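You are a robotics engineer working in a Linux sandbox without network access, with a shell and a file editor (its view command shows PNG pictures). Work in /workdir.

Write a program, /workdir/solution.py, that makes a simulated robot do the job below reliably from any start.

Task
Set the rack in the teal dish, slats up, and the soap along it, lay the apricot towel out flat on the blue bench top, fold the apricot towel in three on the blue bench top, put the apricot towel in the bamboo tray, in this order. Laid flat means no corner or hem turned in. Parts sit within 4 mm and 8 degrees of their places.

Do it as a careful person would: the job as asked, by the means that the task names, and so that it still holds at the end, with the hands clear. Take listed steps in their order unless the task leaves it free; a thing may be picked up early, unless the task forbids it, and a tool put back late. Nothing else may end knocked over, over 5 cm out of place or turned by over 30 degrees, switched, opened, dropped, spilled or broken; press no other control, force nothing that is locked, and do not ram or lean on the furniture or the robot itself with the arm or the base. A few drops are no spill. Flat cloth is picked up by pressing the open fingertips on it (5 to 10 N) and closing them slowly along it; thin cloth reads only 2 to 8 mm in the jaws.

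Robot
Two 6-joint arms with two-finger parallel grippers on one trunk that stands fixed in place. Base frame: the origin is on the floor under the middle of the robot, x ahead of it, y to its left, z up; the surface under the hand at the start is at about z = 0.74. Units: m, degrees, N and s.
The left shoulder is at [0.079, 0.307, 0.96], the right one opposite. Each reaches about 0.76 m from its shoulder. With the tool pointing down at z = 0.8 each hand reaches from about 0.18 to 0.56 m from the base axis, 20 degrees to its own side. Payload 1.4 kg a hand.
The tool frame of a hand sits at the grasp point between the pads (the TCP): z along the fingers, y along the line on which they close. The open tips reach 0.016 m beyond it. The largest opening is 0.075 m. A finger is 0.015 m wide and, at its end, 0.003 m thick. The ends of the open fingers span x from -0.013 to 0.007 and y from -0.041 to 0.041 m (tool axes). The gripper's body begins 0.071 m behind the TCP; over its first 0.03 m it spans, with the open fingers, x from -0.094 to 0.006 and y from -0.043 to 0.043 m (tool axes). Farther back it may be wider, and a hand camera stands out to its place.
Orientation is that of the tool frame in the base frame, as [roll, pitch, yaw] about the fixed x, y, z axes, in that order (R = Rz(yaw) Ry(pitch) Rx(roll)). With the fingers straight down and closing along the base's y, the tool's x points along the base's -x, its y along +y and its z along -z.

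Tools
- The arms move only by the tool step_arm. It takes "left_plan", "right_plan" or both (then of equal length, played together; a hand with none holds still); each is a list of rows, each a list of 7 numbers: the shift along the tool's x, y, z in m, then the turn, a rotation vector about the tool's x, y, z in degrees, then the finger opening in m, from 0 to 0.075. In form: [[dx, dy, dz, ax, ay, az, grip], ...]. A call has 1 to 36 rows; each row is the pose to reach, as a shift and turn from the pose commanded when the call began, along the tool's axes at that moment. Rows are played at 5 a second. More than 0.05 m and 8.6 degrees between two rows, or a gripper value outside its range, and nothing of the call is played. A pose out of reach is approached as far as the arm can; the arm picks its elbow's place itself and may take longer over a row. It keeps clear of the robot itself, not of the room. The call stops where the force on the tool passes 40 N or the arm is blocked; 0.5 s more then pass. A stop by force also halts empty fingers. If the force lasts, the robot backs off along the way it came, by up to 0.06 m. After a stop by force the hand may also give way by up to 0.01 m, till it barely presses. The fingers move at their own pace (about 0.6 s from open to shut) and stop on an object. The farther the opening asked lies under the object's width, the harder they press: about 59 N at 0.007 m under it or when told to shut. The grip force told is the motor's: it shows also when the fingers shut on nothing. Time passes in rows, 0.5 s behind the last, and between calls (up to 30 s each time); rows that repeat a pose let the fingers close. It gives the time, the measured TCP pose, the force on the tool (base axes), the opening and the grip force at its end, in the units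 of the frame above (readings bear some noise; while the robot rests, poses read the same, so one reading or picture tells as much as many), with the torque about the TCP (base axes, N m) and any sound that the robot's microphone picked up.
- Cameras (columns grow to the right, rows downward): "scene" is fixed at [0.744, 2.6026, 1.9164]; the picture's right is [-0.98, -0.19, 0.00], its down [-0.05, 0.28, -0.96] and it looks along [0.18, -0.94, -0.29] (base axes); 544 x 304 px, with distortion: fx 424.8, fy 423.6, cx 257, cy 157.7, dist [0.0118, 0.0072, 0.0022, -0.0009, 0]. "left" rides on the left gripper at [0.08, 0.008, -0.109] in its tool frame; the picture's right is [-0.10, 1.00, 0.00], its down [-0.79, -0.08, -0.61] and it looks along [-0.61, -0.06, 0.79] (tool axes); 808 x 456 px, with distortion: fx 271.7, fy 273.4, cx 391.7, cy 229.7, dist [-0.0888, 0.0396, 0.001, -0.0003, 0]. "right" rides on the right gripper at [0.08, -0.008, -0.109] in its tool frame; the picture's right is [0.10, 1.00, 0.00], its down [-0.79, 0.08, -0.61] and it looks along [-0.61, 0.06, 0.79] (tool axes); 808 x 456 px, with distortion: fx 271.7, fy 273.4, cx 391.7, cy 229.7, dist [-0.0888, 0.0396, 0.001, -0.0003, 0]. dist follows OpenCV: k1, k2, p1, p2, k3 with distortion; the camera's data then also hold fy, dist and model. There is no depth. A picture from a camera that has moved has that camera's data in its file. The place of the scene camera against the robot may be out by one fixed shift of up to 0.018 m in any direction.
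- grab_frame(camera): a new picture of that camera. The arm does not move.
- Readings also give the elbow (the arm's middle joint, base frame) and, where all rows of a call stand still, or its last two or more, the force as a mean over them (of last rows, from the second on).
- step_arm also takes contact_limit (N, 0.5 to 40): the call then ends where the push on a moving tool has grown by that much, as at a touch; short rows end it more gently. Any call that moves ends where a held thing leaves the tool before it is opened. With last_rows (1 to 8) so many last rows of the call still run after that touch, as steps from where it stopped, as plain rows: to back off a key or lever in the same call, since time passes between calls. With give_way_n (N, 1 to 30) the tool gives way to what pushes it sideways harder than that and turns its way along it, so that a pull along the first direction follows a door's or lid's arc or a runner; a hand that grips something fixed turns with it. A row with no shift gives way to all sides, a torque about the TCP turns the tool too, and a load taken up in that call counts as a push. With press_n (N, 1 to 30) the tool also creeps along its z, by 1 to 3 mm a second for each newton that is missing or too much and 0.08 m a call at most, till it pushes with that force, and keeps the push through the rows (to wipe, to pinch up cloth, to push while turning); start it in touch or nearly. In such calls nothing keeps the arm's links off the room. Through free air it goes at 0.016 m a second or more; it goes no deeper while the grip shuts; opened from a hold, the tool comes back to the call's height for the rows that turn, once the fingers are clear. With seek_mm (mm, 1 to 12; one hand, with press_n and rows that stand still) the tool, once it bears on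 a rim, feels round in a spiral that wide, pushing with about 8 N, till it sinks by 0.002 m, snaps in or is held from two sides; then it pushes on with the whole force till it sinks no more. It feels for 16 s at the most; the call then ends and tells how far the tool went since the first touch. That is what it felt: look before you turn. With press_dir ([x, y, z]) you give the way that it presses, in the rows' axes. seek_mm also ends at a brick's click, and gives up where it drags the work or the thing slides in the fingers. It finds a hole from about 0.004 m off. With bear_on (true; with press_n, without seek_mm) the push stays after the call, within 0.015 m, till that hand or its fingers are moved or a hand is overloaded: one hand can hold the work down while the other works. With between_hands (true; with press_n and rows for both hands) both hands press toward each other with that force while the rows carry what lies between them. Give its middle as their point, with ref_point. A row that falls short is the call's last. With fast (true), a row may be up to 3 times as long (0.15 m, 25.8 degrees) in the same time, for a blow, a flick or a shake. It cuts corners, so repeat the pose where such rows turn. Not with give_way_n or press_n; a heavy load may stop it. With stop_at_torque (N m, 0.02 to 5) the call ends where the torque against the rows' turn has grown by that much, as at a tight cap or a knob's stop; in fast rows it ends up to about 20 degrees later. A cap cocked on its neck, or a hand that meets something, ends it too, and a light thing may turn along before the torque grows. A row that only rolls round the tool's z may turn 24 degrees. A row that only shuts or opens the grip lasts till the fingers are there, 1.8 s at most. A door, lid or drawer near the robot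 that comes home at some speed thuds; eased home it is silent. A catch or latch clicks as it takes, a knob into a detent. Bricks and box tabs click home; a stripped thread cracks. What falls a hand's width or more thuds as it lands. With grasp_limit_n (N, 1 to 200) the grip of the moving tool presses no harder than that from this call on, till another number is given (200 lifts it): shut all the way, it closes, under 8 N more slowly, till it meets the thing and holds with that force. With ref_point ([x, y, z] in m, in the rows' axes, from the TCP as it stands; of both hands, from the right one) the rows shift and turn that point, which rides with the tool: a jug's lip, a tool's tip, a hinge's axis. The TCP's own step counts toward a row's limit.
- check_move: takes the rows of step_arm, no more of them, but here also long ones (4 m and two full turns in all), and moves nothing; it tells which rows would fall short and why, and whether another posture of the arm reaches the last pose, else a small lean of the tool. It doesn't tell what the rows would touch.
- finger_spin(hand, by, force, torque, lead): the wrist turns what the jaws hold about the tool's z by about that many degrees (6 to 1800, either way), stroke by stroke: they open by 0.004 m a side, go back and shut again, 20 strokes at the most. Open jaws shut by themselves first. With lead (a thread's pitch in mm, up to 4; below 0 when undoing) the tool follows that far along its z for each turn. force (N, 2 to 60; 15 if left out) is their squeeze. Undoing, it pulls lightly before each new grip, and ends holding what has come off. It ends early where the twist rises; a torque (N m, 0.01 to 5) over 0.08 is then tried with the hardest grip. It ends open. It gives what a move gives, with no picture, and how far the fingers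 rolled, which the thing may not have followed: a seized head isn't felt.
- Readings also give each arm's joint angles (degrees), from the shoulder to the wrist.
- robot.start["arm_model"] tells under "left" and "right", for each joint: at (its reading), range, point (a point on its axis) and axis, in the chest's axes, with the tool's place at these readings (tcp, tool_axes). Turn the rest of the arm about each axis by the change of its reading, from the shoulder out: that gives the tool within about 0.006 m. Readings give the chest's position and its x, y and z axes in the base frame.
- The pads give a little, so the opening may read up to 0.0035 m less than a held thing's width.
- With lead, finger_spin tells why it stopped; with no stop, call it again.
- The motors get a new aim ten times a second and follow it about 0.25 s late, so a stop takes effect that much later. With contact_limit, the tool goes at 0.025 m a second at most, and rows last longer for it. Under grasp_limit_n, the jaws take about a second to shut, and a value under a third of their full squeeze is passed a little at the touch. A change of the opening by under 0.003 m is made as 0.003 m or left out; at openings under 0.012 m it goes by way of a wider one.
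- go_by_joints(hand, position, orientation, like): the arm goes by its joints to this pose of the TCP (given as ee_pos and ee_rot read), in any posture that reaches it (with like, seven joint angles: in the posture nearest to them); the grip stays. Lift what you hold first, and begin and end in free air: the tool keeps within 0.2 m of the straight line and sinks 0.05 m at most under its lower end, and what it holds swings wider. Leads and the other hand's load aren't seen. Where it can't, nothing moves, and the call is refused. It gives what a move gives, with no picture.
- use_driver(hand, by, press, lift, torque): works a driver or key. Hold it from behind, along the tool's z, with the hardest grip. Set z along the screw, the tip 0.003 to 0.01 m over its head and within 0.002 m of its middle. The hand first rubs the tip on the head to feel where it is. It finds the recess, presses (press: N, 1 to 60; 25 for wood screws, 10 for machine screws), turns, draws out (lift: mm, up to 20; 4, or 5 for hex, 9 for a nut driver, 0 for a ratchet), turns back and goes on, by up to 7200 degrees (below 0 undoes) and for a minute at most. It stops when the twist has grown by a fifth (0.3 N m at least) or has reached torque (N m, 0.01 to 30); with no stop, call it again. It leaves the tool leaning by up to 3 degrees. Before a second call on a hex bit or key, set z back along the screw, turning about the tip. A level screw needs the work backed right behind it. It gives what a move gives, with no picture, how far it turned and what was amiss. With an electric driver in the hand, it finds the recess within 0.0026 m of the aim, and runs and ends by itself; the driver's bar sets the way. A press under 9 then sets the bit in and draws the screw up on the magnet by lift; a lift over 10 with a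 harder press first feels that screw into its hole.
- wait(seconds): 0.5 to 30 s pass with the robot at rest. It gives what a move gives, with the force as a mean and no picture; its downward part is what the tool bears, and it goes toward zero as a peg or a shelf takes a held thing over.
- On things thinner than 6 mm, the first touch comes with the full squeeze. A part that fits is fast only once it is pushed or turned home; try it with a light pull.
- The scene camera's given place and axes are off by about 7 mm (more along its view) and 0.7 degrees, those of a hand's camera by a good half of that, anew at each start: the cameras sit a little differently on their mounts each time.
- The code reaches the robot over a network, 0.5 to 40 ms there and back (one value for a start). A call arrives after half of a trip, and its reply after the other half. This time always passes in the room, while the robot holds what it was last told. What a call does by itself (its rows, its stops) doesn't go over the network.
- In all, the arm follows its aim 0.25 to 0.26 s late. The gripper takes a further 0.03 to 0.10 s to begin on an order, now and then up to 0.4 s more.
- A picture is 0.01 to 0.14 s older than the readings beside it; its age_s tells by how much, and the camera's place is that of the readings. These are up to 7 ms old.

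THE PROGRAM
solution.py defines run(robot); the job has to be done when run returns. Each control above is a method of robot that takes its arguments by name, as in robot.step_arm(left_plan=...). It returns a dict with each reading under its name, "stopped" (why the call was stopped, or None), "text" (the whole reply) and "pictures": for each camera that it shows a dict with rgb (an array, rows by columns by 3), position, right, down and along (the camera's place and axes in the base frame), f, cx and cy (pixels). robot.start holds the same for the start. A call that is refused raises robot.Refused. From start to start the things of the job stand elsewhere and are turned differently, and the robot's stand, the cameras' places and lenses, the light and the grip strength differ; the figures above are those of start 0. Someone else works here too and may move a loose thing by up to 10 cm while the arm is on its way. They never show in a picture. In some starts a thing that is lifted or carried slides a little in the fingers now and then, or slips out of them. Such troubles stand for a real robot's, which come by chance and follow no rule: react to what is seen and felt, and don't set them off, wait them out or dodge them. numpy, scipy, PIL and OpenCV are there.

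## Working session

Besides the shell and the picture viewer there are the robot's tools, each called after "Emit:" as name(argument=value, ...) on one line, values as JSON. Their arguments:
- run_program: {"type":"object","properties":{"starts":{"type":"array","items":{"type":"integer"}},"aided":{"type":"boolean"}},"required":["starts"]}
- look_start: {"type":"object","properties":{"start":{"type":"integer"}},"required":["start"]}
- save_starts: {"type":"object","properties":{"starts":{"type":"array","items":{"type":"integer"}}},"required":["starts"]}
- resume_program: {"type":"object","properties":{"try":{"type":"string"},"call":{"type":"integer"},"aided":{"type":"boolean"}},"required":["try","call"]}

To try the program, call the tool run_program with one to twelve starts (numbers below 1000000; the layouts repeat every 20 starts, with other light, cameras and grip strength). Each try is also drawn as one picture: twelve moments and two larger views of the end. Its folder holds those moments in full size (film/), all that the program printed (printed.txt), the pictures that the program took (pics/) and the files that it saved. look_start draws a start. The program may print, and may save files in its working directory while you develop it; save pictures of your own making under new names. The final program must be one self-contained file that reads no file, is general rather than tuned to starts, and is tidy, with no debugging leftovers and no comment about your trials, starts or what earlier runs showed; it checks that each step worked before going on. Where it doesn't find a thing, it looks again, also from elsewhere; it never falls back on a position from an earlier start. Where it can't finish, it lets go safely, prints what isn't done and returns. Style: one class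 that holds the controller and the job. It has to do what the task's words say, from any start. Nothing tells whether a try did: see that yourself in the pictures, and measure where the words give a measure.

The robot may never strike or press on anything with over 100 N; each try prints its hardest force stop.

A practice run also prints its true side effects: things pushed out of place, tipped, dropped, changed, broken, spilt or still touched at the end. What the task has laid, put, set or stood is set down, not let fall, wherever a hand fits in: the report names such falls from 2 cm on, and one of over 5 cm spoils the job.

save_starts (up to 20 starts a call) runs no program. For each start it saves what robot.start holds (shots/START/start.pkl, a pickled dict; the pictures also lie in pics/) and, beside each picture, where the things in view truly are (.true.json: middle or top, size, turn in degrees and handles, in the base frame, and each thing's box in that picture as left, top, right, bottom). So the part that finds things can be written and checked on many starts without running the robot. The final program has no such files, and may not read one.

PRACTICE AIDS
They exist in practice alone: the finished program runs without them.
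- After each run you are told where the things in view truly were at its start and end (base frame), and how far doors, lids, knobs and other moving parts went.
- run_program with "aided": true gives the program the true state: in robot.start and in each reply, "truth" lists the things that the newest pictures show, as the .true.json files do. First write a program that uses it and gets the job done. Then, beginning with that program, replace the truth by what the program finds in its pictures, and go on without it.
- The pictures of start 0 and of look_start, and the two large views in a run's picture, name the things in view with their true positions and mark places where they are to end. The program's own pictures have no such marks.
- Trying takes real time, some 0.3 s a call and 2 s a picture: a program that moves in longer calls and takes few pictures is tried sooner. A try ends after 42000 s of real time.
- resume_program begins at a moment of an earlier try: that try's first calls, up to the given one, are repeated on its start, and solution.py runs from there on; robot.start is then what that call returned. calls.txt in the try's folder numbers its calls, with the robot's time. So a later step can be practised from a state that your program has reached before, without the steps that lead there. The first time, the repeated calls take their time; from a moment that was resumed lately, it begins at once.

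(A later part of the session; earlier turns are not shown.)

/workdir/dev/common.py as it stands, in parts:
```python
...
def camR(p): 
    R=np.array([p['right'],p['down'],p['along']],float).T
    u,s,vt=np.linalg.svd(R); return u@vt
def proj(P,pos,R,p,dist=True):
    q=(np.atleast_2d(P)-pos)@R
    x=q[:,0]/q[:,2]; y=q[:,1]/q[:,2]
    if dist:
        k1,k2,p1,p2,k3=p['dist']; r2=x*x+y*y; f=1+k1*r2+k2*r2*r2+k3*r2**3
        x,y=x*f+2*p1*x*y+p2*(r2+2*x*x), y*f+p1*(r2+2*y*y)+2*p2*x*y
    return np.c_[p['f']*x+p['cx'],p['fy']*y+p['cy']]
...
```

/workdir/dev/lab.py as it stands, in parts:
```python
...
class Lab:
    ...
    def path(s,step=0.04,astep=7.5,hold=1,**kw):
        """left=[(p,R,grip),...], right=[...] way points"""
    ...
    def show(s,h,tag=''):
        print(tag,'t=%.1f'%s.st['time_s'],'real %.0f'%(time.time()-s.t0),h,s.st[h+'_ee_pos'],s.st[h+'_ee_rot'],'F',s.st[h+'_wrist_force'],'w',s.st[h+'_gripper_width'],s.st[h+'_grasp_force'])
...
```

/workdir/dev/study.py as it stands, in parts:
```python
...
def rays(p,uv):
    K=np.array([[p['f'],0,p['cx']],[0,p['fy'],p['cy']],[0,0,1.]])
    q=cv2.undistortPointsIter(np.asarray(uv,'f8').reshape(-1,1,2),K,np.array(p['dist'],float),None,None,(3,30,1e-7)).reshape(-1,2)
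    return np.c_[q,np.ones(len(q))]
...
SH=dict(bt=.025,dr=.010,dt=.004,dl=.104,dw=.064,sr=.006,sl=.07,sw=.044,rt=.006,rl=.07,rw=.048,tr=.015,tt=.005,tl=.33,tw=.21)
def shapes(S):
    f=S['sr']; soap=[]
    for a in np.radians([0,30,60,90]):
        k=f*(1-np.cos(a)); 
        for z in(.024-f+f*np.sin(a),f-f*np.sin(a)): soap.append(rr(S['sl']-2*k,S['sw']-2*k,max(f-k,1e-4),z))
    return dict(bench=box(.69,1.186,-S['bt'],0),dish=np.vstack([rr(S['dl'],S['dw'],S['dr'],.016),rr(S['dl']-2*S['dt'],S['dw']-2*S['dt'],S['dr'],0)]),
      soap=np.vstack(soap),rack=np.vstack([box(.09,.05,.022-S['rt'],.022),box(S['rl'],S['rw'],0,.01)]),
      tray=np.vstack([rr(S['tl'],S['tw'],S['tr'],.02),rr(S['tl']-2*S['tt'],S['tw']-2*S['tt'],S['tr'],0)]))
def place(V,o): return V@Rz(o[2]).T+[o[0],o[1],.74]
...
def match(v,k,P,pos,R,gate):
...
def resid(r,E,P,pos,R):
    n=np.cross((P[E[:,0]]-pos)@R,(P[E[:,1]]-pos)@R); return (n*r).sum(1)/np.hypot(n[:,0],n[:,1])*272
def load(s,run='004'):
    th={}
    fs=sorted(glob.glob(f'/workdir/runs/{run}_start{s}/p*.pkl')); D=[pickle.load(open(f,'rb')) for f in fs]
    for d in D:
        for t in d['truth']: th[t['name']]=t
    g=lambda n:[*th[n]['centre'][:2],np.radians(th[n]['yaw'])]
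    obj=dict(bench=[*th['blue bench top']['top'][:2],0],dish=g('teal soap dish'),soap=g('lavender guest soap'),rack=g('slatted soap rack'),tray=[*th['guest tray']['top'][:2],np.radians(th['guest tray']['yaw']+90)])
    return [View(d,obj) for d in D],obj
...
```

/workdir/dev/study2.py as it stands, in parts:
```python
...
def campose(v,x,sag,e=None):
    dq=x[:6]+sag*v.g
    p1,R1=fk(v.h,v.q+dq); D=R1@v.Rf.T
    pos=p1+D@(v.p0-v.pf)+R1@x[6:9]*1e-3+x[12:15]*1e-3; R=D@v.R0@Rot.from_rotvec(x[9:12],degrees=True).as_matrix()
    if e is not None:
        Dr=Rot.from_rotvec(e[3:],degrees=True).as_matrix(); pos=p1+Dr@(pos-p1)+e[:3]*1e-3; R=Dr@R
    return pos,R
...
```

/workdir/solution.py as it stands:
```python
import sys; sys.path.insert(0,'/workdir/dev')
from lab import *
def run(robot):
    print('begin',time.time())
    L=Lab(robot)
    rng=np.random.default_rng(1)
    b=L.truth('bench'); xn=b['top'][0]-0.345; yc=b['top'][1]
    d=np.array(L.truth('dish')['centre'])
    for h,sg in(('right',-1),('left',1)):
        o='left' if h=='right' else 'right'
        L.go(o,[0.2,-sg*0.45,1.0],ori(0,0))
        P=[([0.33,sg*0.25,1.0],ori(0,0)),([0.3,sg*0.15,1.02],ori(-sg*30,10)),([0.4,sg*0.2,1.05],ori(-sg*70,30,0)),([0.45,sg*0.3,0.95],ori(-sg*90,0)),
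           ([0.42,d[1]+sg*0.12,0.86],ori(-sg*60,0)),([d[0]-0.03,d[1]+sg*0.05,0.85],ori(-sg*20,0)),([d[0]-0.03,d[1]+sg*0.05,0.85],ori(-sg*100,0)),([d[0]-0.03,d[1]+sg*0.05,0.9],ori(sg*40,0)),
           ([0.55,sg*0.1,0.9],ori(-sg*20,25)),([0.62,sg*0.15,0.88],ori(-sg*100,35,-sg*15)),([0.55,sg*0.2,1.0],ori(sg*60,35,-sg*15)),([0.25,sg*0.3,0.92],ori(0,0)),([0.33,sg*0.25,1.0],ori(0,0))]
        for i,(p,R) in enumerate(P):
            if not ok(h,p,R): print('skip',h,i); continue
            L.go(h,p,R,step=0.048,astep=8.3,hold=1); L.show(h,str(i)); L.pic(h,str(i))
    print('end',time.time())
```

View /tmp/z.png

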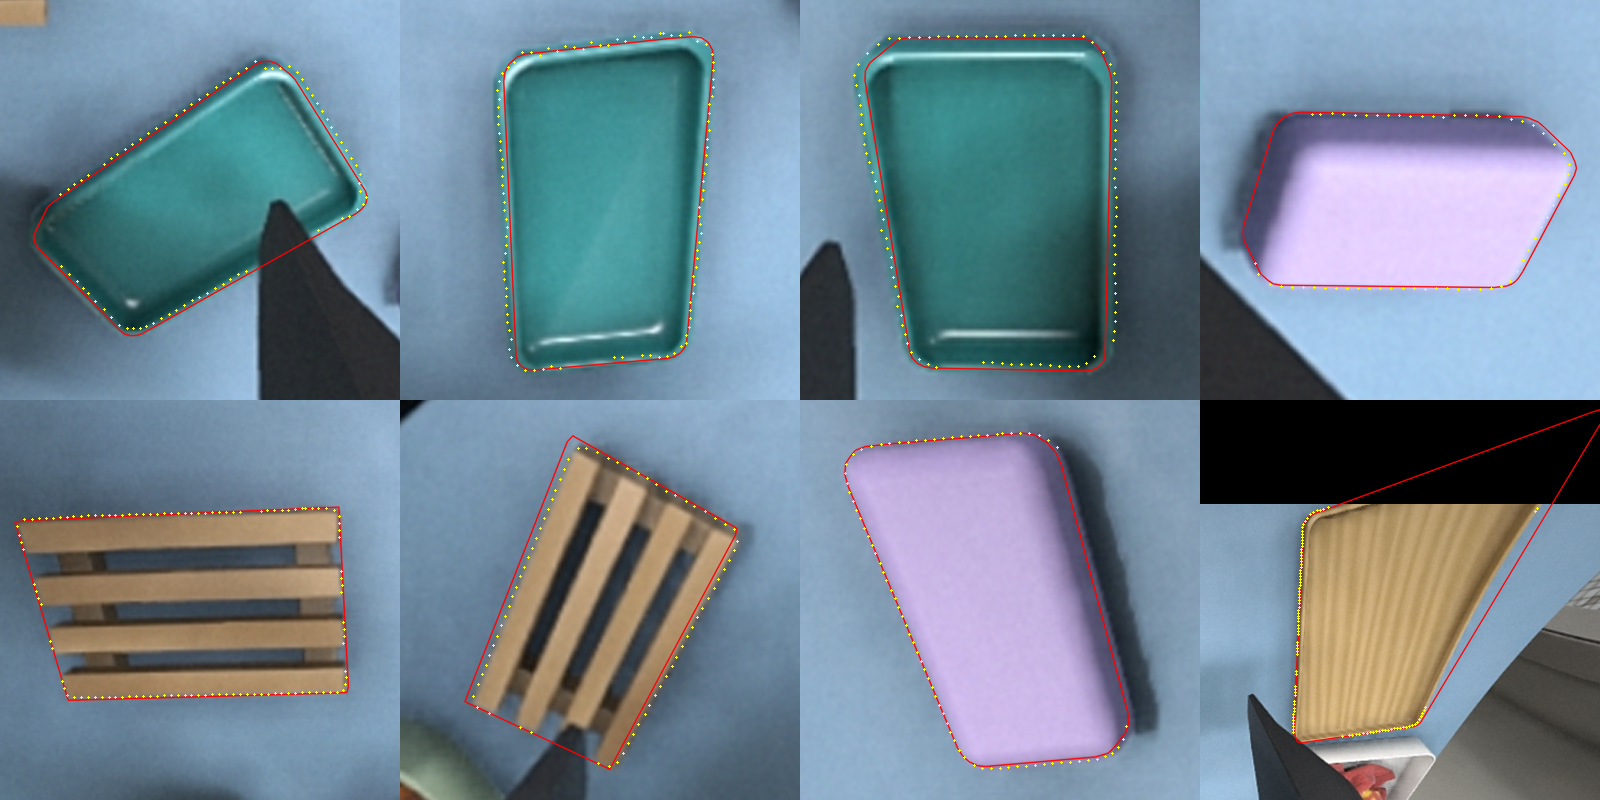

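```bash
cd /workdir/dev; cat > study3.py <<'E'
from study2 import *
from scipy.sparse import lil_matrix
data,Xs,S,sag=pickle.load(open('/tmp/fit.pkl','rb'))
S=dict(SH,bt=.038,dr=.008,dt=.002); keys=list(S)
for s in map(int,sys.argv[1:]):
    vs,obj=data[s]; vs=[v for v in vs if sum(len(v.pts.get(k,[]))>15 for k in v.pts)>=3]
    for v in vs: v.ps=campose(v,Xs[s][v.h],sag); v.raw=dict(v.pts)
    names=['dish','soap','rack','tray']; nk=len(keys); ng=nk+12+8+3
    def unpack(y):
        S2=dict(zip(keys,np.array([S[k] for k in keys])+y[:nk]*1e-3)); o=dict(obj)
        for i,k in enumerate(names): o[k]=np.array(obj[k])+y[nk+3*i:nk+3*i+3]*[1e-3,1e-3,np.pi/180]
        V=shapes(S2); P={k:place(V[k],o[k]) for k in V}
        b=y[nk+20:nk+23]*1e-3; P['bench'][4:,0]+=b[0]; P['bench'][[0,1,4,5],1]+=b[1]; P['bench'][[2,3,6,7],1]+=b[2]
        return S2,P
    def lens(r,y,h):
        c=y[nk+12+(4 if h=='left' else 0):][:4]; r=r.copy(); r2=(r[:,:2]**2).sum(1,keepdims=True); r[:,:2]=r[:,:2]*(1+c[0]/100+c[3]/100*r2)+c[1:3]/272; return r
    def ps(v,e): return v.ps[0]+e[:3]*1e-3,Rot.from_rotvec(e[3:],degrees=True).as_matrix()@v.ps[1]
    y=np.zeros(ng+6*len(vs))
    for gate in(8,4,3,3):
        S2,P=unpack(y)
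        for i,v in enumerate(vs):
            v.M=[]
            for k in v.raw:
                if len(v.raw[k]):
                    v.pts[k]=lens(v.raw[k],y,v.h); r,E=match(v,k,P[k],*ps(v,y[ng+6*i:][:6]),gate)
                    idx=[np.flatnonzero((v.pts[k]==a).all(1))[0] for a in r]; v.M.append((k,v.raw[k][idx],E))
        def fv(y,i,P): v=vs[i]; p=ps(v,y[ng+6*i:][:6]); return np.concatenate([resid(lens(r,y,v.h),E,P[k],*p) for k,r,E in v.M])
        sg=np.r_[[3]*nk,[.15]*12,[2,5,5,1]*2,[5,2,2],[5,5,5,1,1,1]*len(vs)]
        def f(y):
            S2,P=unpack(y); return np.concatenate([fv(y,i,P) for i in range(len(vs))]+[y/sg])
        for it in range(3):
            f0=f(y); J=np.zeros((len(f0),len(y))); S2,P=unpack(y); o=0
            for j in range(ng): d=y.copy(); d[j]+=.01; J[:,j]=(f(d)-f0)/.01
            for i in range(len(vs)):
                a=fv(y,i,P)
                for j in range(ng+6*i,ng+6*i+6): d=y.copy(); d[j]+=.01; J[o:o+len(a),j]=(fv(d,i,P)-a)/.01; J[len(f0)-len(y)+j,j]=1/sg[j]
                o+=len(a)
            w=1/(1+(f0/.7)**2); w[-len(y):]=1
            y=y-np.linalg.solve(J.T@(J*w[:,None]),J.T@(w*f0))
    S2,P=unpack(y)
    print(s,'med %.2f'%np.median(np.abs(f(y))),{k:float(round(v*1e3,1)) for k,v in S2.items()}); print('  obj',y[nk:nk+12].round(1),'lens',y[nk+12:nk+20].round(2),'bench',y[nk+20:ng].round(1))
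    print('  ',{k:round(float(np.median(np.abs(np.concatenate([resid(lens(r,y,v.h),E,P[k],*ps(v,y[ng+6*i:][:6])) for i,v in enumerate(vs) for kk,r,E in v.M if kk==k])))),2) for k in P})
E
time python3 study3.py 3 9 11 12
```

```text
3 med 0.30 {'bt': 35.2, 'dr': 4.7, 'dt': 0.6, 'dl': 98.8, 'dw': 57.2, 'sr': 7.2, 'sl': 68.7, 'sw': 43.0, 'rt': 2.0, 'rl': 85.0, 'rw': 43.9, 'tr': 11.7, 'tt': 2.2, 'tl': 326.0, 'tw': 209.5}
  obj [ 0.7  0.3  0.1  1.  -0.4 -0.1  1.   0.5 -0.2  0.4 -0.4  0.3] lens [-1.63  1.49 -6.43 -0.2  -0.96 -2.42 -7.98 -0.17] bench [-4.4  6.4  5.6]
   {'bench': 0.27, 'dish': 0.56, 'soap': 0.32, 'rack': 0.27, 'tray': 0.27}
9 med 0.26 {'bt': 35.6, 'dr': 4.6, 'dt': 2.1, 'dl': 100.3, 'dw': 59.4, 'sr': 6.5, 'sl': 68.8, 'sw': 43.0, 'rt': 1.9, 'rl': 75.1, 'rw': 47.0, 'tr': 11.6, 'tt': 4.7, 'tl': 329.1, 'tw': 208.7}
  obj [ 0.2  0.  -0.1  1.1 -0.  -0.2  0.3  0.2  0.4 -0.  -0.2  0.3] lens [-0.58  0.32 -0.07  0.13 -2.08  1.07 -2.62 -0.18] bench [ 2.  -0.8  3.5]
   {'bench': 0.2, 'dish': 0.61, 'soap': 0.3, 'rack': 0.25, 'tray': 0.22}
11 med 0.34 {'bt': 34.6, 'dr': 7.5, 'dt': 2.3, 'dl': 100.8, 'dw': 59.4, 'sr': 7.6, 'sl': 69.6, 'sw': 43.8, 'rt': 2.9, 'rl': 75.2, 'rw': 45.4, 'tr': 9.8, 'tt': 3.4, 'tl': 327.8, 'tw': 205.1}
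  obj [ 0.1 -0.1 -0.1  1.2 -0.3  0.   0.5  0.4 -0.   0.  -0.   0.2] lens [-0.93  1.51 -1.53 -0.56 -1.61  1.68  2.41 -0.27] bench [ 0.  -1.2  2.7]
   {'bench': 0.24, 'dish': 0.76, 'soap': 0.32, 'rack': 0.4, 'tray': 0.25}
12 med 0.32 {'bt': 42.9, 'dr': 3.7, 'dt': 2.3, 'dl': 99.6, 'dw': 59.8, 'sr': 7.8, 'sl': 70.6, 'sw': 43.9, 'rt': 3.9, 'rl': 76.1, 'rw': 46.3, 'tr': 12.6, 'tt': 5.6, 'tl': 332.9, 'tw': 210.8}
  obj [ 0.1  0.1  0.   1.1 -0.4 -0.2  1.4  0.4 -0.2  0.  -0.1 -0.1] lens [-1.53  1.47 -0.57 -0.19 -1.61 -0.28  1.84 -0.5 ] bench [6.8 0.5 4.5]
   {'bench': 0.25, 'dish': 0.62, 'soap': 0.37, 'rack': 0.29, 'tray': 0.23}
real	0m20.433s
user	0m24.549s
sys	0m1.027s
```

```bash
cd /workdir/dev; cat > /tmp/t.py <<'E'
import sys; sys.path.insert(0,'/workdir/dev')
from study import *
from PIL import Image
out={0:[],1:[]}; tiles=[]
for s in range(20):
    d=pickle.load(open(f'/workdir/shots/{s}/start.pkl','rb'))
    for h in['left','right']:
        p=d['pictures'][h]; m=d['arm_model'][h]; Rt=np.array(m['tool_axes']).T; tcp=np.array(m['tcp'])+d['chest position']
        R=camR(p); pos=p['position']; w=d[h+'_gripper_width']
        g=cv2.GaussianBlur(p['rgb'].astype('f4').max(2),(0,0),.7)
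        for k,sg in enumerate((-1,1)):
            u,v=proj(tcp+Rt@[0,sg*w/2,.016],pos,R,p)[0].round().astype(int)
            W=g[v-30:v+50,u-35:u+35]; bg=np.percentile(W,80); fg=np.percentile(W,8)
            if s<6: tiles.append(cv2.resize(p['rgb'][v-25:v+35,u-25:u+25],None,fx=2.6,fy=2.6,interpolation=cv2.INTER_CUBIC))
            Z=cv2.resize(W,None,fx=4,fy=4,interpolation=cv2.INTER_LINEAR); mk=(Z<(bg+fg)/2).astype('u1')
            n,lab,st,_=cv2.connectedComponentsWithStats(mk); i=1+np.argmax([(lab[-1]==j).sum() for j in range(1,n)])
            ys,xs=np.nonzero(lab==i); top=ys.min()
            if top<4 or bg<2*fg: continue
            xr=np.array([(xs[ys==y].max() if sg<0 else xs[ys==y].min()) for y in (top+4*8,top+4*20)]); wd=np.ptp(xs[ys==top+4*10])/4
            if not 7<wd<18: continue
            uv=np.array([[u-35+(xr[0]+.5-sg*.5)/4-.5,v-30+top/4-.5]])
            r=Rt.T@R@rays(p,uv)[0]; o=Rt.T@(pos-tcp); P=o+r*(.016-o[2])/r[2]
            out[k].append([P[0],sg*P[1]-w/2,wd/1000,h=='left'])
for k in out:
    A=np.array(out[k]); 
    for l in(0,1):
        B=A[A[:,3]==l]; print(k,l,len(B),(np.median(B,0)*1e3).round(1),(B.mean(0)*1e3).round(1),(B.std(0)*1e3).round(1))
Image.fromarray(np.vstack([np.hstack(tiles[:12]),np.hstack(tiles[12:])])).save('/tmp/z.png')
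E
python3 /tmp/t.py
```

```text
0 0 11 [ 7.6 -2.4 13.8  0. ] [ 8.7 -1.8 14.   0. ] [3.4 3.1 2.  0. ]
0 1 18 [   5.2    0.6   14.8 1000. ] [   6.1    0.4   14.6 1000. ] [3.4 2.5 1.6 0. ]
1 0 19 [ 5.2 -0.5 14.5  0. ] [ 5.4 -0.9 14.7  0. ] [3.5 2.9 0.6 0. ]
1 1 17 [   4.9   -0.3   13.8 1000. ] [   6.1   -1.1   13.8 1000. ] [3.5 2.5 0.5 0. ]
```

View /tmp/z.png

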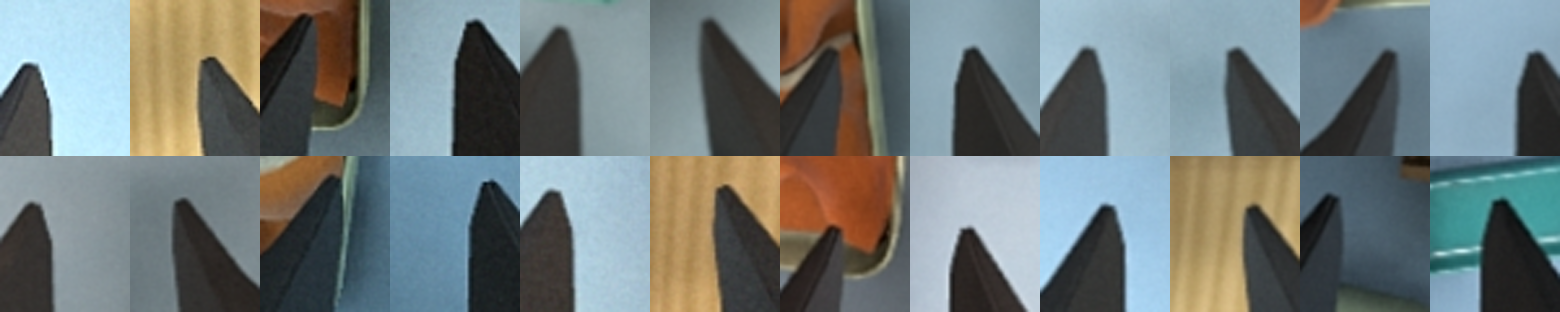

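```bash
cd /workdir/dev; cat > part0_head.py <<'E'
"""Soap dish and guest towel job for a robot with two soft arms and hand cameras.

The arms' readings are some degrees and millimetres off, so every picture is also used to
refine a model of each arm and its camera against the bench's edges and the things on it.
All poses in the job are true poses in the base frame; the model turns them into readings.
"""
from types import SimpleNamespace

import cv2
import numpy as np
from scipy.linalg import block_diag
from scipy.spatial.transform import Rotation

HANDS = ("left", "right")
SIDE = {"left": 1, "right": -1}
OTHER = {"left": "right", "right": "left"}

# The robot (m, degrees).
SHOULDER = {hand: np.array([0.06, 0.3 * SIDE[hand], 0.96]) for hand in HANDS}
UPPER_ARM, FOREARM, WRIST_DROP, SHOULDER_OUT = 0.264, (0.245, 0.06), 0.074, 0.02
WRIST_TO_TCP = np.array([-0.044, 0.0, -0.1663])
JOINT_LOW = np.array([-148.0, -88.0, 2.0, -88.0, 2.0, -118.0])
JOINT_HIGH = np.array([173.0, 118.0, 175.0, 88.0, 178.0, 118.0])
FULL_STRETCH = 0.512
DOWN = np.diag([-1.0, 1.0, -1.0])
TIP = np.array([-0.002, 0.0, 0.016])  # middle of the fingertips in the tool frame
OPEN = 0.075

# The things: length, width, height (m).
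TOP = 0.74
SIZE = {"bench": (0.69, 1.186, 0.036), "dish": (0.103, 0.063, 0.016), "rack": (0.09, 0.05, 0.022),
        "soap": (0.07, 0.044, 0.024), "tray": (0.329, 0.209, 0.02)}
DISH_FLOOR = 0.003

# What is estimated: for each arm six joint offsets (degrees), the camera's shift (mm) and turn
# (degrees) on its mount, its lens scale (%) and centre (px); for each thing x, y (mm) and turn.
SLOT = {"left": slice(0, 15), "right": slice(15, 30), "bench": slice(30, 33), "dish": slice(33, 36),
        "tray": slice(36, 39), "rack": slice(39, 42), "soap": slice(42, 45)}
ARM_SPREAD = [0.9, 0.9, 0.9, 2.4, 1.5, 1.3, 2.8, 2.8, 2.8, 0.3, 0.3, 0.3, 1.2, 2.0, 2.0]
JOINT_PLAY = np.array([0.15, 0.15, 0.15, 0.35, 0.4, 0.35])


def rot(axis, degrees):
    """Rotation matrix about the base's x (0), y (1) or z (2)."""
    c, s = np.cos(np.radians(degrees)), np.sin(np.radians(degrees))
    i, j = (axis + 1) % 3, (axis + 2) % 3
    m = np.eye(3)
    m[i, i], m[i, j], m[j, i], m[j, j] = c, -s, s, c
    return m


def turn(vector):
    """Rotation matrix of a rotation vector in degrees."""
    return cv2.Rodrigues(np.radians(np.asarray(vector, float)))[0]


def turn_of(matrix):
    """Rotation vector in degrees of a rotation matrix."""
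    return Rotation.from_matrix(matrix).as_rotvec(degrees=True)


def unit(v):
    return np.asarray(v, float) / (np.linalg.norm(v) + 1e-12)


def heading(v):
    return float(np.degrees(np.arctan2(v[1], v[0])))


def wrap(degrees, period=360.0):
    return (degrees + period / 2) % period - period / 2


def at(point, height):
    """The point's x and y at a height over the bench top."""
    return np.array([point[0], point[1], TOP + height])


def facing(yaw, tilt=0.0, toward=None):
    """Tool orientation: camera looking along yaw, fingers leaning by tilt toward a heading."""
    toward = yaw if toward is None else toward
    return rot(2, toward) @ rot(1, -tilt) @ rot(2, yaw - toward) @ DOWN


def rounded(length, width, radius, z):
    """Points round a rectangle with rounded corners."""
    a = np.radians(np.arange(4)[:, None] * 90 + np.arange(0, 91, 30))
    x = np.array([[1], [-1], [-1], [1]]) * (length / 2 - radius) + radius * np.cos(a)
    y = np.array([[1], [1], [-1], [-1]]) * (width / 2 - radius) + radius * np.sin(a)
    return np.c_[x.ravel(), y.ravel(), np.full(x.size, z)]


def block(length, width, low, high):
    return np.array([[i * length / 2, j * width / 2, z] for i in (-1, 1) for j in (-1, 1) for z in (low, high)])


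# Points that span each thing's outline, from the middle of its underside (the bench: of its top).
SHAPE = {
    "bench": block(*SIZE["bench"][:2], -SIZE["bench"][2], 0.0),
    "dish": np.vstack([rounded(0.103, 0.063, 0.008, 0.015), rounded(0.099, 0.059, 0.008, 0.001)]),
    "rack": np.vstack([block(0.09, 0.05, 0.017, 0.022), block(0.075, 0.047, 0.0, 0.017)]),
    "soap": np.vstack([rounded(0.07 - 2 * k, 0.044 - 2 * k, 0.007 - k, z) for k, dz in
                       ((0.0, 0.007), (0.001, 0.0035), (0.0035, 0.001), (0.0065, 0.0)) for z in (dz, 0.024 - dz)]),
    "tray": np.vstack([rounded(0.329, 0.209, 0.012, 0.02), rounded(0.321, 0.201, 0.012, 0.0)]),
}


class BenchJob:
    """The controller, the vision and the job."""

    def __init__(self, robot):
        self.robot = robot
        self.reading = dict(robot.start)
        self.grip = {hand: OPEN for hand in HANDS}
        self.mount = {}
        for hand in HANDS:
            picture = robot.start["pictures"][hand]
            place, axes = self.read_pose(hand)
            self.mount[hand] = (axes.T @ (picture["position"] - place), axes.T @ self.picture_axes(picture))
        self.state = np.zeros(45)
        self.covariance = np.diag(np.r_[ARM_SPREAD, ARM_SPREAD, [100.0, 100.0, 0.3], [300.0, 300.0, 90.0] * 4] ** 2)
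        self.play = {hand: np.zeros(6) for hand in HANDS}
        self.bench_colour = {}
        self.found = set()
        self.on_bench = {"dish", "tray", "rack", "soap"}
        self.holding = {hand: None for hand in HANDS}
        self.done = []

E
cat > part1_motion.py <<'E'
    # ------------------------------------------------------------------ kinematics

    @staticmethod
    def forward(hand, q):
        """TCP pose at six joint angles."""
        axes = rot(2, -SIDE[hand] * q[0])
        place = SHOULDER[hand] + axes[:, 0] * SHOULDER_OUT
        for angle, link in ((q[1], (0, 0, UPPER_ARM)), (q[2] - 90, (FOREARM[0], 0, FOREARM[1])),
                            (q[3] - 90, (0, 0, -WRIST_DROP))):
            axes = axes @ rot(1, angle)
            place = place + axes @ link
        axes = axes @ rot(0, SIDE[hand] * (q[4] - 90)) @ rot(2, SIDE[hand] * q[5])
        return place + axes @ WRIST_TO_TCP, axes @ DOWN

    @staticmethod
    def inverse(hand, place, axes):
        """Joint angles for a TCP pose, and how far the arm is stretched for it."""
        wrist = place - axes @ DOWN @ WRIST_TO_TCP - SHOULDER[hand]
        swing = heading(wrist)
        local = rot(2, -swing) @ axes @ DOWN
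        pitch = np.arctan2(local[0, 2], local[2, 2])
        out = np.hypot(*wrist[:2]) - SHOULDER_OUT + WRIST_DROP * np.sin(pitch)
        up = wrist[2] + WRIST_DROP * np.cos(pitch)
        stretch, forearm = np.hypot(out, up), np.hypot(*FOREARM)
        bend = np.arccos(np.clip((stretch ** 2 - UPPER_ARM ** 2 - forearm ** 2) / (2 * UPPER_ARM * forearm), -1, 1))
        q2 = np.arctan2(out, up) - np.arctan2(forearm * np.sin(bend), UPPER_ARM + forearm * np.cos(bend))
        q3 = bend + np.arctan2(FOREARM[1], FOREARM[0])
        q5 = np.pi / 2 - SIDE[hand] * np.arcsin(np.clip(local[1, 2], -1, 1))
        q6 = SIDE[hand] * np.arctan2(local[1, 0], local[1, 1])
        return np.r_[-SIDE[hand] * swing, np.degrees([q2, q3, pitch - q2 - q3 + np.pi, q5, q6])], stretch

    def slack(self, hand, place, axes):
        """How much room the arm has left at a pose, in degrees or mm; below 0 it is out of reach."""
        q, stretch = self.inverse(hand, place, axes)
        q = q - self.offsets(hand)
        return min((q - JOINT_LOW).min(), (JOINT_HIGH - q).min(), (FULL_STRETCH - stretch) * 1000)

    def offsets(self, hand):
        return self.state[SLOT[hand]][:6] + self.play[hand]

    def read_pose(self, hand):
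        axes = Rotation.from_euler("xyz", self.reading[hand + "_ee_rot"], degrees=True).as_matrix()
        return np.array(self.reading[hand + "_ee_pos"], float), axes

    def pose(self, hand):
        """Where the TCP truly is."""
        return self.forward(hand, self.inverse(hand, *self.read_pose(hand))[0] + self.offsets(hand))

    def tip(self, hand):
        place, axes = self.pose(hand)
        return place + axes @ TIP

    def width(self, hand):
        return self.reading[hand + "_gripper_width"]

    # ------------------------------------------------------------------ motion

    def step(self, **arguments):
        reply = self.robot.step_arm(**arguments)
        self.reading.update(reply)
        return reply["stopped"]

    def between(self, hand, start, end, count):
        """Poses from start to end: in a straight line where the arm can follow that, else by its joints."""
        parts = np.arange(1, count + 1) / count
        line = [start[0] + (end[0] - start[0]) * t for t in parts]
        change = turn_of(end[1] @ start[1].T)
        q0, q1 = self.inverse(hand, *start)[0], self.inverse(hand, *end)[0]
        by_joints = [self.forward(hand, q0 + (q1 - q0) * t) for t in parts]
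        least = min(0.0, self.slack(hand, *start), self.slack(hand, *end)) - 1.0
        for way in ([(p, turn(change * t) @ start[1]) for p, t in zip(line, parts)],
                    [(p, pose[1]) for p, pose in zip(line, by_joints)]):
            if all(self.slack(hand, *pose) >= least for pose in way):
                return way
        return by_joints

    def follow(self, ways, pace=0.045, hold=1, **options):
        """Move hands together through equally many (place, axes, opening) each; None keeps a value."""
        last = {hand: self.pose(hand) for hand in ways}
        rows = {hand: [] for hand in ways}
        for goals in zip(*ways.values()):
            ends = {hand: (last[hand][0] if g[0] is None else np.asarray(g[0], float),
                           last[hand][1] if g[1] is None else g[1]) for hand, g in zip(ways, goals)}
            count = 1
            while True:
                legs = {hand: [last[hand]] + self.between(hand, last[hand], ends[hand], count) for hand in ways}
                excess = max(max(np.linalg.norm(b[0] - a[0]) / pace, np.linalg.norm(turn_of(b[1] @ a[1].T)) / 8.0)
                             for leg in legs.values() for a, b in zip(leg, leg[1:]))
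                if excess <= 1.0 or count > 100:
                    break
                count = max(count + 1, int(np.ceil(count * excess)))
            for hand, goal in zip(ways, goals):
                opening = self.grip[hand] if goal[2] is None else goal[2]
                rows[hand] += [(*pose, opening) for pose in legs[hand][1:]]
                self.grip[hand] = opening
            last = ends
        origin = {hand: self.read_pose(hand) for hand in ways}
        for hand in ways:
            rows[hand] = [(*self.forward(hand, self.inverse(hand, p, r)[0] - self.offsets(hand)), opening)
                          for p, r, opening in rows[hand] + rows[hand][-1:] * hold]
        for first in range(0, len(next(iter(rows.values()))), 36):
            plans = {}
            for hand in ways:
                (p0, r0), part = origin[hand], rows[hand][first:first + 36]
                plans[hand + "_plan"] = [[float(v) for v in (*(r0.T @ (p - p0)), *turn_of(r0.T @ r), opening)]
                                         for p, r, opening in part]
                origin[hand] = part[-1][:2]
            stopped = self.step(**plans, **options)
            if stopped:
                return stopped
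        return None

    def move(self, hand, place=None, axes=None, opening=None, **options):
        return self.follow({hand: [(place, axes, opening)]}, **options)

    def settle(self, goals, within=0.001, tries=4):
        """Work the hands up to their (place, axes) against the joints' friction."""
        for _ in range(tries):
            off = [hand for hand, (place, axes) in goals.items()
                   if np.linalg.norm(self.pose(hand)[0] - place) > within
                   or np.linalg.norm(turn_of(axes @ self.pose(hand)[1].T)) > 1000 * within + 0.5]
            if not off:
                return
            self.follow({hand: [(*goals[hand], None)] for hand in off}, hold=0)

    def set_grip(self, hands, opening, rows=2, **options):
        for hand in hands:
            self.grip[hand] = opening
        return self.step(**{hand + "_plan": [[0.0] * 6 + [float(opening)]] * rows for hand in hands}, **options)

    def rise(self, hands, height):
        """Lift hands straight up until their tips are at least that high over the bench."""
        ways = {}
        for hand in hands:
            lack = TOP + height - self.tip(hand)[2]
            if lack > 0.005:
                ways[hand] = [(self.pose(hand)[0] + [0, 0, lack], None, None)]
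        if ways:
            self.follow(ways, hold=0)

    @staticmethod
    def rest_pose(hand):
        return np.array([0.27, 0.4 * SIDE[hand], 0.98]), facing(0.0)

E
cat > part2_vision.py <<'E'
    # ------------------------------------------------------------------ pictures

    @staticmethod
    def picture_axes(picture):
        u, _, vt = np.linalg.svd(np.array([picture["right"], picture["down"], picture["along"]], float).T)
        return u @ vt

    @staticmethod
    def sample(image, pixels):
        pixels = np.asarray(pixels, np.float32)
        values = cv2.remap(image, pixels.reshape(len(pixels), -1, 2), None, cv2.INTER_LINEAR,
                           borderMode=cv2.BORDER_REPLICATE)
        return values.reshape(pixels.shape[:-1] + image.shape[2:])

    @staticmethod
    def rays(view, pixels):
        """Directions (x, y, 1) in the camera's frame, by the lens figures as told."""
        picture = view.picture
        if not len(pixels):
            return np.zeros((0, 3))
        matrix = np.array([[picture["f"], 0, picture["cx"]], [0, picture["fy"], picture["cy"]], [0, 0, 1.0]])
        flat = cv2.undistortPointsIter(np.asarray(pixels, float).reshape(-1, 1, 2), matrix,
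                                       np.asarray(picture["dist"], float), None, None, (3, 25, 1e-6)).reshape(-1, 2)
        return np.c_[flat, np.ones(len(flat))]

    def aim(self, view, arm, play):
        """Set the view's tool and camera pose and lens correction from an arm model."""
        shift, axes = self.mount[view.hand]
        view.tool = self.forward(view.hand, view.q + arm[:6] + play)
        view.place = view.tool[0] + view.tool[1] @ (shift + arm[6:9] / 1000)
        view.axes = view.tool[1] @ axes @ turn(arm[9:12])
        view.scale = np.array([1 + arm[12] / 100] * 2 + [1.0])
        view.shift = np.r_[arm[13:15] / view.picture["f"], 0.0]

    @staticmethod
    def project(view, points):
        """Pixels of points in the base frame; points out of view land far outside the picture."""
        picture = view.picture
        local = (np.atleast_2d(points) - view.place) @ view.axes
        depth = np.maximum(local[:, 2], 0.4 * np.hypot(local[:, 0], local[:, 1]) + 1e-6)
        x, y, _ = ((local / depth[:, None] - view.shift) / view.scale).T
        k1, k2, p1, p2, k3 = picture["dist"]
        r2 = x * x + y * y
        radial = 1 + r2 * (k1 + r2 * (k2 + r2 * k3))
        return np.c_[picture["f"] * (x * radial + 2 * p1 * x * y + p2 * (r2 + 2 * x * x)) + picture["cx"],
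                     picture["fy"] * (y * radial + p1 * (r2 + 2 * y * y) + 2 * p2 * x * y) + picture["cy"]]

    def cast(self, view, pixels, height=0.0):
        """Where pixels meet the level at a height over the bench top."""
        way = (self.rays(view, pixels) * view.scale + view.shift) @ view.axes.T
        return view.place + way * ((TOP + height - view.place[2]) / np.minimum(way[:, 2], -1e-3))[:, None]

    def over_bench(self, points, margin=0.0):
        place, axes = self.thing("bench")
        return (np.abs((np.atleast_2d(points) - place) @ axes)[:, :2] < np.array(SIZE["bench"][:2]) / 2 + margin).all(1)

    def sort_colours(self, view):
        """Take the picture's colours relative to the bench's, and mark what has which colour."""
        smooth = cv2.GaussianBlur(view.picture["rgb"].astype(np.float32), (0, 0), 0.8) + 6.0
        rows, columns = np.indices(smooth.shape[:2], dtype=np.float32)
        outward = ((columns - view.picture["cx"]) ** 2 + (rows - view.picture["cy"]) ** 2) / 400.0 ** 2
        grid = np.s_[4::8, 4::8]
        ground = self.cast(view, np.c_[columns[grid].ravel(), rows[grid].ravel()])
        if "bench" in self.found:
            inner = self.over_bench(ground, -0.03)
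        else:
            inner = (np.abs(ground[:, 0] - 0.58) < 0.22) & (np.abs(ground[:, 1] - 0.1) < 0.4)
        logs, far = np.log(smooth[grid].reshape(-1, 3)), outward[grid].ravel()
        tint = logs[:, [0, 2]] - logs[:, 1:2]
        colour = self.bench_colour.get(view.hand)
        level = np.log(150.0)
        if inner.sum() > 30:
            inner &= (logs[:, 1] > np.percentile(logs[inner, 1], 90) - 0.7)
            if colour is None:
                colour = np.array([np.median(tint[inner], axis=0), [0.0, 0.0]])
            basis = np.c_[np.ones(len(far)), far]
            for spread in (0.1, 0.07, 0.06):
                near = inner & (np.abs(tint - basis @ colour) < spread).all(1)
                unclipped = near & (logs.max(1) < np.log(252.0))
                a = basis[unclipped]
                colour = colour + np.linalg.solve(a.T @ a + 30 * np.eye(2), a.T @ (tint[unclipped] - a @ colour))
            if near.sum() > 30:
                level = np.median(logs[near, 1])
                self.bench_colour[view.hand] = colour
        if colour is None:
            raise RuntimeError("the bench is not in view")
        tints = np.exp(colour[0] + outward[..., None] * colour[1]).astype(np.float32)
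        view.relative = smooth / (np.float32(np.exp(level)) * np.dstack([tints[..., 0], np.ones_like(rows), tints[..., 1]]))
        r, g, b = np.moveaxis(view.relative, 2, 0)
        red, blue = np.log(r / g), np.log(b / g)
        glare = (smooth[..., 2] > 252) & (smooth[..., 0] < smooth[..., 1] + 2) & (smooth[..., 1] > 215)
        view.dark = view.relative.max(2) < 0.45
        view.mask = {
            "bench": ((red < 0.09) & (red > -0.15) & (np.abs(blue) < 0.09) & (g > 0.35)) | glare,
            "dish": (red < -0.17) & (blue < -0.02) & (g > 0.16),
            "soap": (red > 0.11) & (blue > -0.045) & (red + 2.2 * blue > 0.09) & (r > 0.5) & ~glare,
            "wood": (red > 0.2) & (blue < -0.22) & (red < 0.3 - 0.35 * blue) & (red > -0.42 * blue) & (g > 0.25),
            "towel": (red > 0.42) & (blue < -0.27) & (red > 0.3 - 0.35 * blue) & (blue < -0.42 * red) & (r > 0.2),
        }
        view.mask["rack"] = view.mask["tray"] = view.mask["wood"]
        view.contrast = {"bench": g + b - r, "dish": g - r, "soap": r + b - 2 * g, "rack": r - b, "tray": r - b,
                         "towel": r - b}

    def outline(self, view, name, region, beside):
        """Rays through the region's outline, at the places where the mask beside lies outside it."""
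        contours, _ = cv2.findContours(region, cv2.RETR_EXTERNAL, cv2.CHAIN_APPROX_NONE)
        if not contours:
            return np.zeros((0, 3))
        pixels = np.vstack(contours)[:, 0].astype(np.float32)
        if name != "bench":
            filled = cv2.fillConvexPoly(np.zeros_like(region), cv2.convexHull(pixels.astype(np.int32)), 1)
            if name == "rack":
                core = cv2.erode(filled, np.ones((5, 5), np.uint8))
                pixels = pixels[core[pixels[:, 1].astype(int), pixels[:, 0].astype(int)] == 0]
                region = filled
        pixels = pixels[(pixels > 4).all(1) & (pixels < np.array(region.shape[::-1]) - 5).all(1)]
        pixels = pixels[::6 if name in ("bench", "tray") else max(2, len(pixels) // 130)]
        if len(pixels) < 4:
            return np.zeros((0, 3))
        soft = cv2.blur(region.astype(np.float32), (7, 7))
        normal = np.stack([self.sample(soft, pixels - d) - self.sample(soft, pixels + d) for d in 2 * np.eye(2)], 1)
        normal /= np.linalg.norm(normal, axis=1, keepdims=True) + 1e-9
        steps = np.arange(-4.0, 4.1, 0.5)
        profile = self.sample(view.contrast[name], pixels[:, None] + normal[:, None] * steps[:, None])
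        fall = profile[:, :-2] - profile[:, 2:]
        fall = np.maximum(fall - 0.45 * fall.max(1, keepdims=True), 0) + 1e-9
        if name == "dish":
            fall *= np.cumsum(fall[:, ::-1], 1)[:, ::-1] < 0.8 * fall.sum(1, keepdims=True) + fall
        offset = (fall * steps[1:-1]).sum(1) / fall.sum(1)
        keep = (np.abs(offset) < 2.9) & (self.sample(beside.astype(np.float32), pixels + 5 * normal) > 0.5)
        return self.rays(view, (pixels + normal * offset[:, None])[keep])

    def fingertips(self, view):
        """Rays through the two fingertips, with the points in the tool frame that they show."""
        opening, found = self.width(view.hand), []
        if opening < 0.03 or self.holding[view.hand]:
            return found
        for side in (-1, 1):
            point = np.array([0.006, side * (opening / 2 + 0.0017), TIP[2]])
            u, v = self.project(view, view.tool[0] + view.tool[1] @ point)[0].round().astype(int)
            window = np.s_[v - 28:v + 36, u - 30:u + 30]
            patch = cv2.resize(view.relative[window].max(2), None, fx=4, fy=4)
            behind, finger = np.percentile(patch, 75), np.percentile(patch, 4)
            _, labels = cv2.connectedComponents((patch < (behind + finger) / 2).astype(np.uint8))
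            if behind < 2 * finger or not labels[-1].any():
                continue
            ys, xs = np.nonzero(labels == np.bincount(labels[-1][labels[-1] > 0]).argmax())
            top = ys.min()
            if not 8 < top < len(patch) - 45 or not 11 < np.ptp(xs[ys == top + 40]) / 4 < 17:
                continue
            pixel = [u - 30 + xs[ys == top + 8].mean() / 4 - 0.375, v - 28 + top / 4 - 0.5]
            if view.mask["bench"][int(pixel[1]) - 8:int(pixel[1]) - 4, int(pixel[0]) - 5:int(pixel[0]) + 6].all():
                found.append((self.rays(view, [pixel])[0], point))
        return found

    # ------------------------------------------------------------------ fitting outlines

    def thing(self, name, values=None):
        """Pose of a thing that stands on the bench."""
        x, y, yaw = self.state[SLOT[name]] if values is None else values
        return np.array([x / 1000, y / 1000, TOP]), rot(2, yaw)

    @staticmethod
    def pair(view, name, pose, rays, gate):
        """Pair outline rays with the nearest edges of the thing's shape; drop those over gate pixels off."""
        local = (SHAPE[name] @ pose[1].T + pose[0] - view.place) @ view.axes
        true = rays * view.scale + view.shift
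        if name == "bench":
            x, y, _ = (view.place - pose[0]) @ pose[1]
            near, right, left = (int(v) for v in (x > SHAPE[name][0, 0], y > SHAPE[name][0, 1], y < SHAPE[name][2, 1]))
            edges = np.array([(near, 2 + near), (right, 4 + right), (2 + left, 6 + left), (5, 7)])
            a, b = local[edges[:, 0]], local[edges[:, 1]]
            normal = np.cross(a, b)
            off = np.abs(true @ normal.T) / np.hypot(normal[:, 0], normal[:, 1])
            off[(true @ np.cross(normal, a).T < 0) | (true @ np.cross(b, normal).T < 0)] = 9.0
            nearest, off = off.argmin(1), off.min(1)
        else:
            flat = local[:, :2] / np.maximum(local[:, 2:], 0.01)
            hull = cv2.convexHull(flat.astype(np.float32), returnPoints=False)[:, 0]
            edges = np.c_[hull, np.roll(hull, -1)]
            along = flat[edges[:, 1]] - flat[edges[:, 0]]
            normal = along[:, ::-1] * [1, -1] / (np.linalg.norm(along, axis=1, keepdims=True) + 1e-9)
            off = true[:, :2] @ normal.T - (normal * flat[edges[:, 0]]).sum(1)
            nearest, off = off.argmax(1), np.abs(off.max(1))
        keep = off * view.picture["f"] < gate
        return rays[keep], edges[nearest[keep]]

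    @staticmethod
    def misfit(view, name, pose, rays, edges):
        """Pixel distances of paired rays from their edges."""
        local = (SHAPE[name] @ pose[1].T + pose[0] - view.place) @ view.axes
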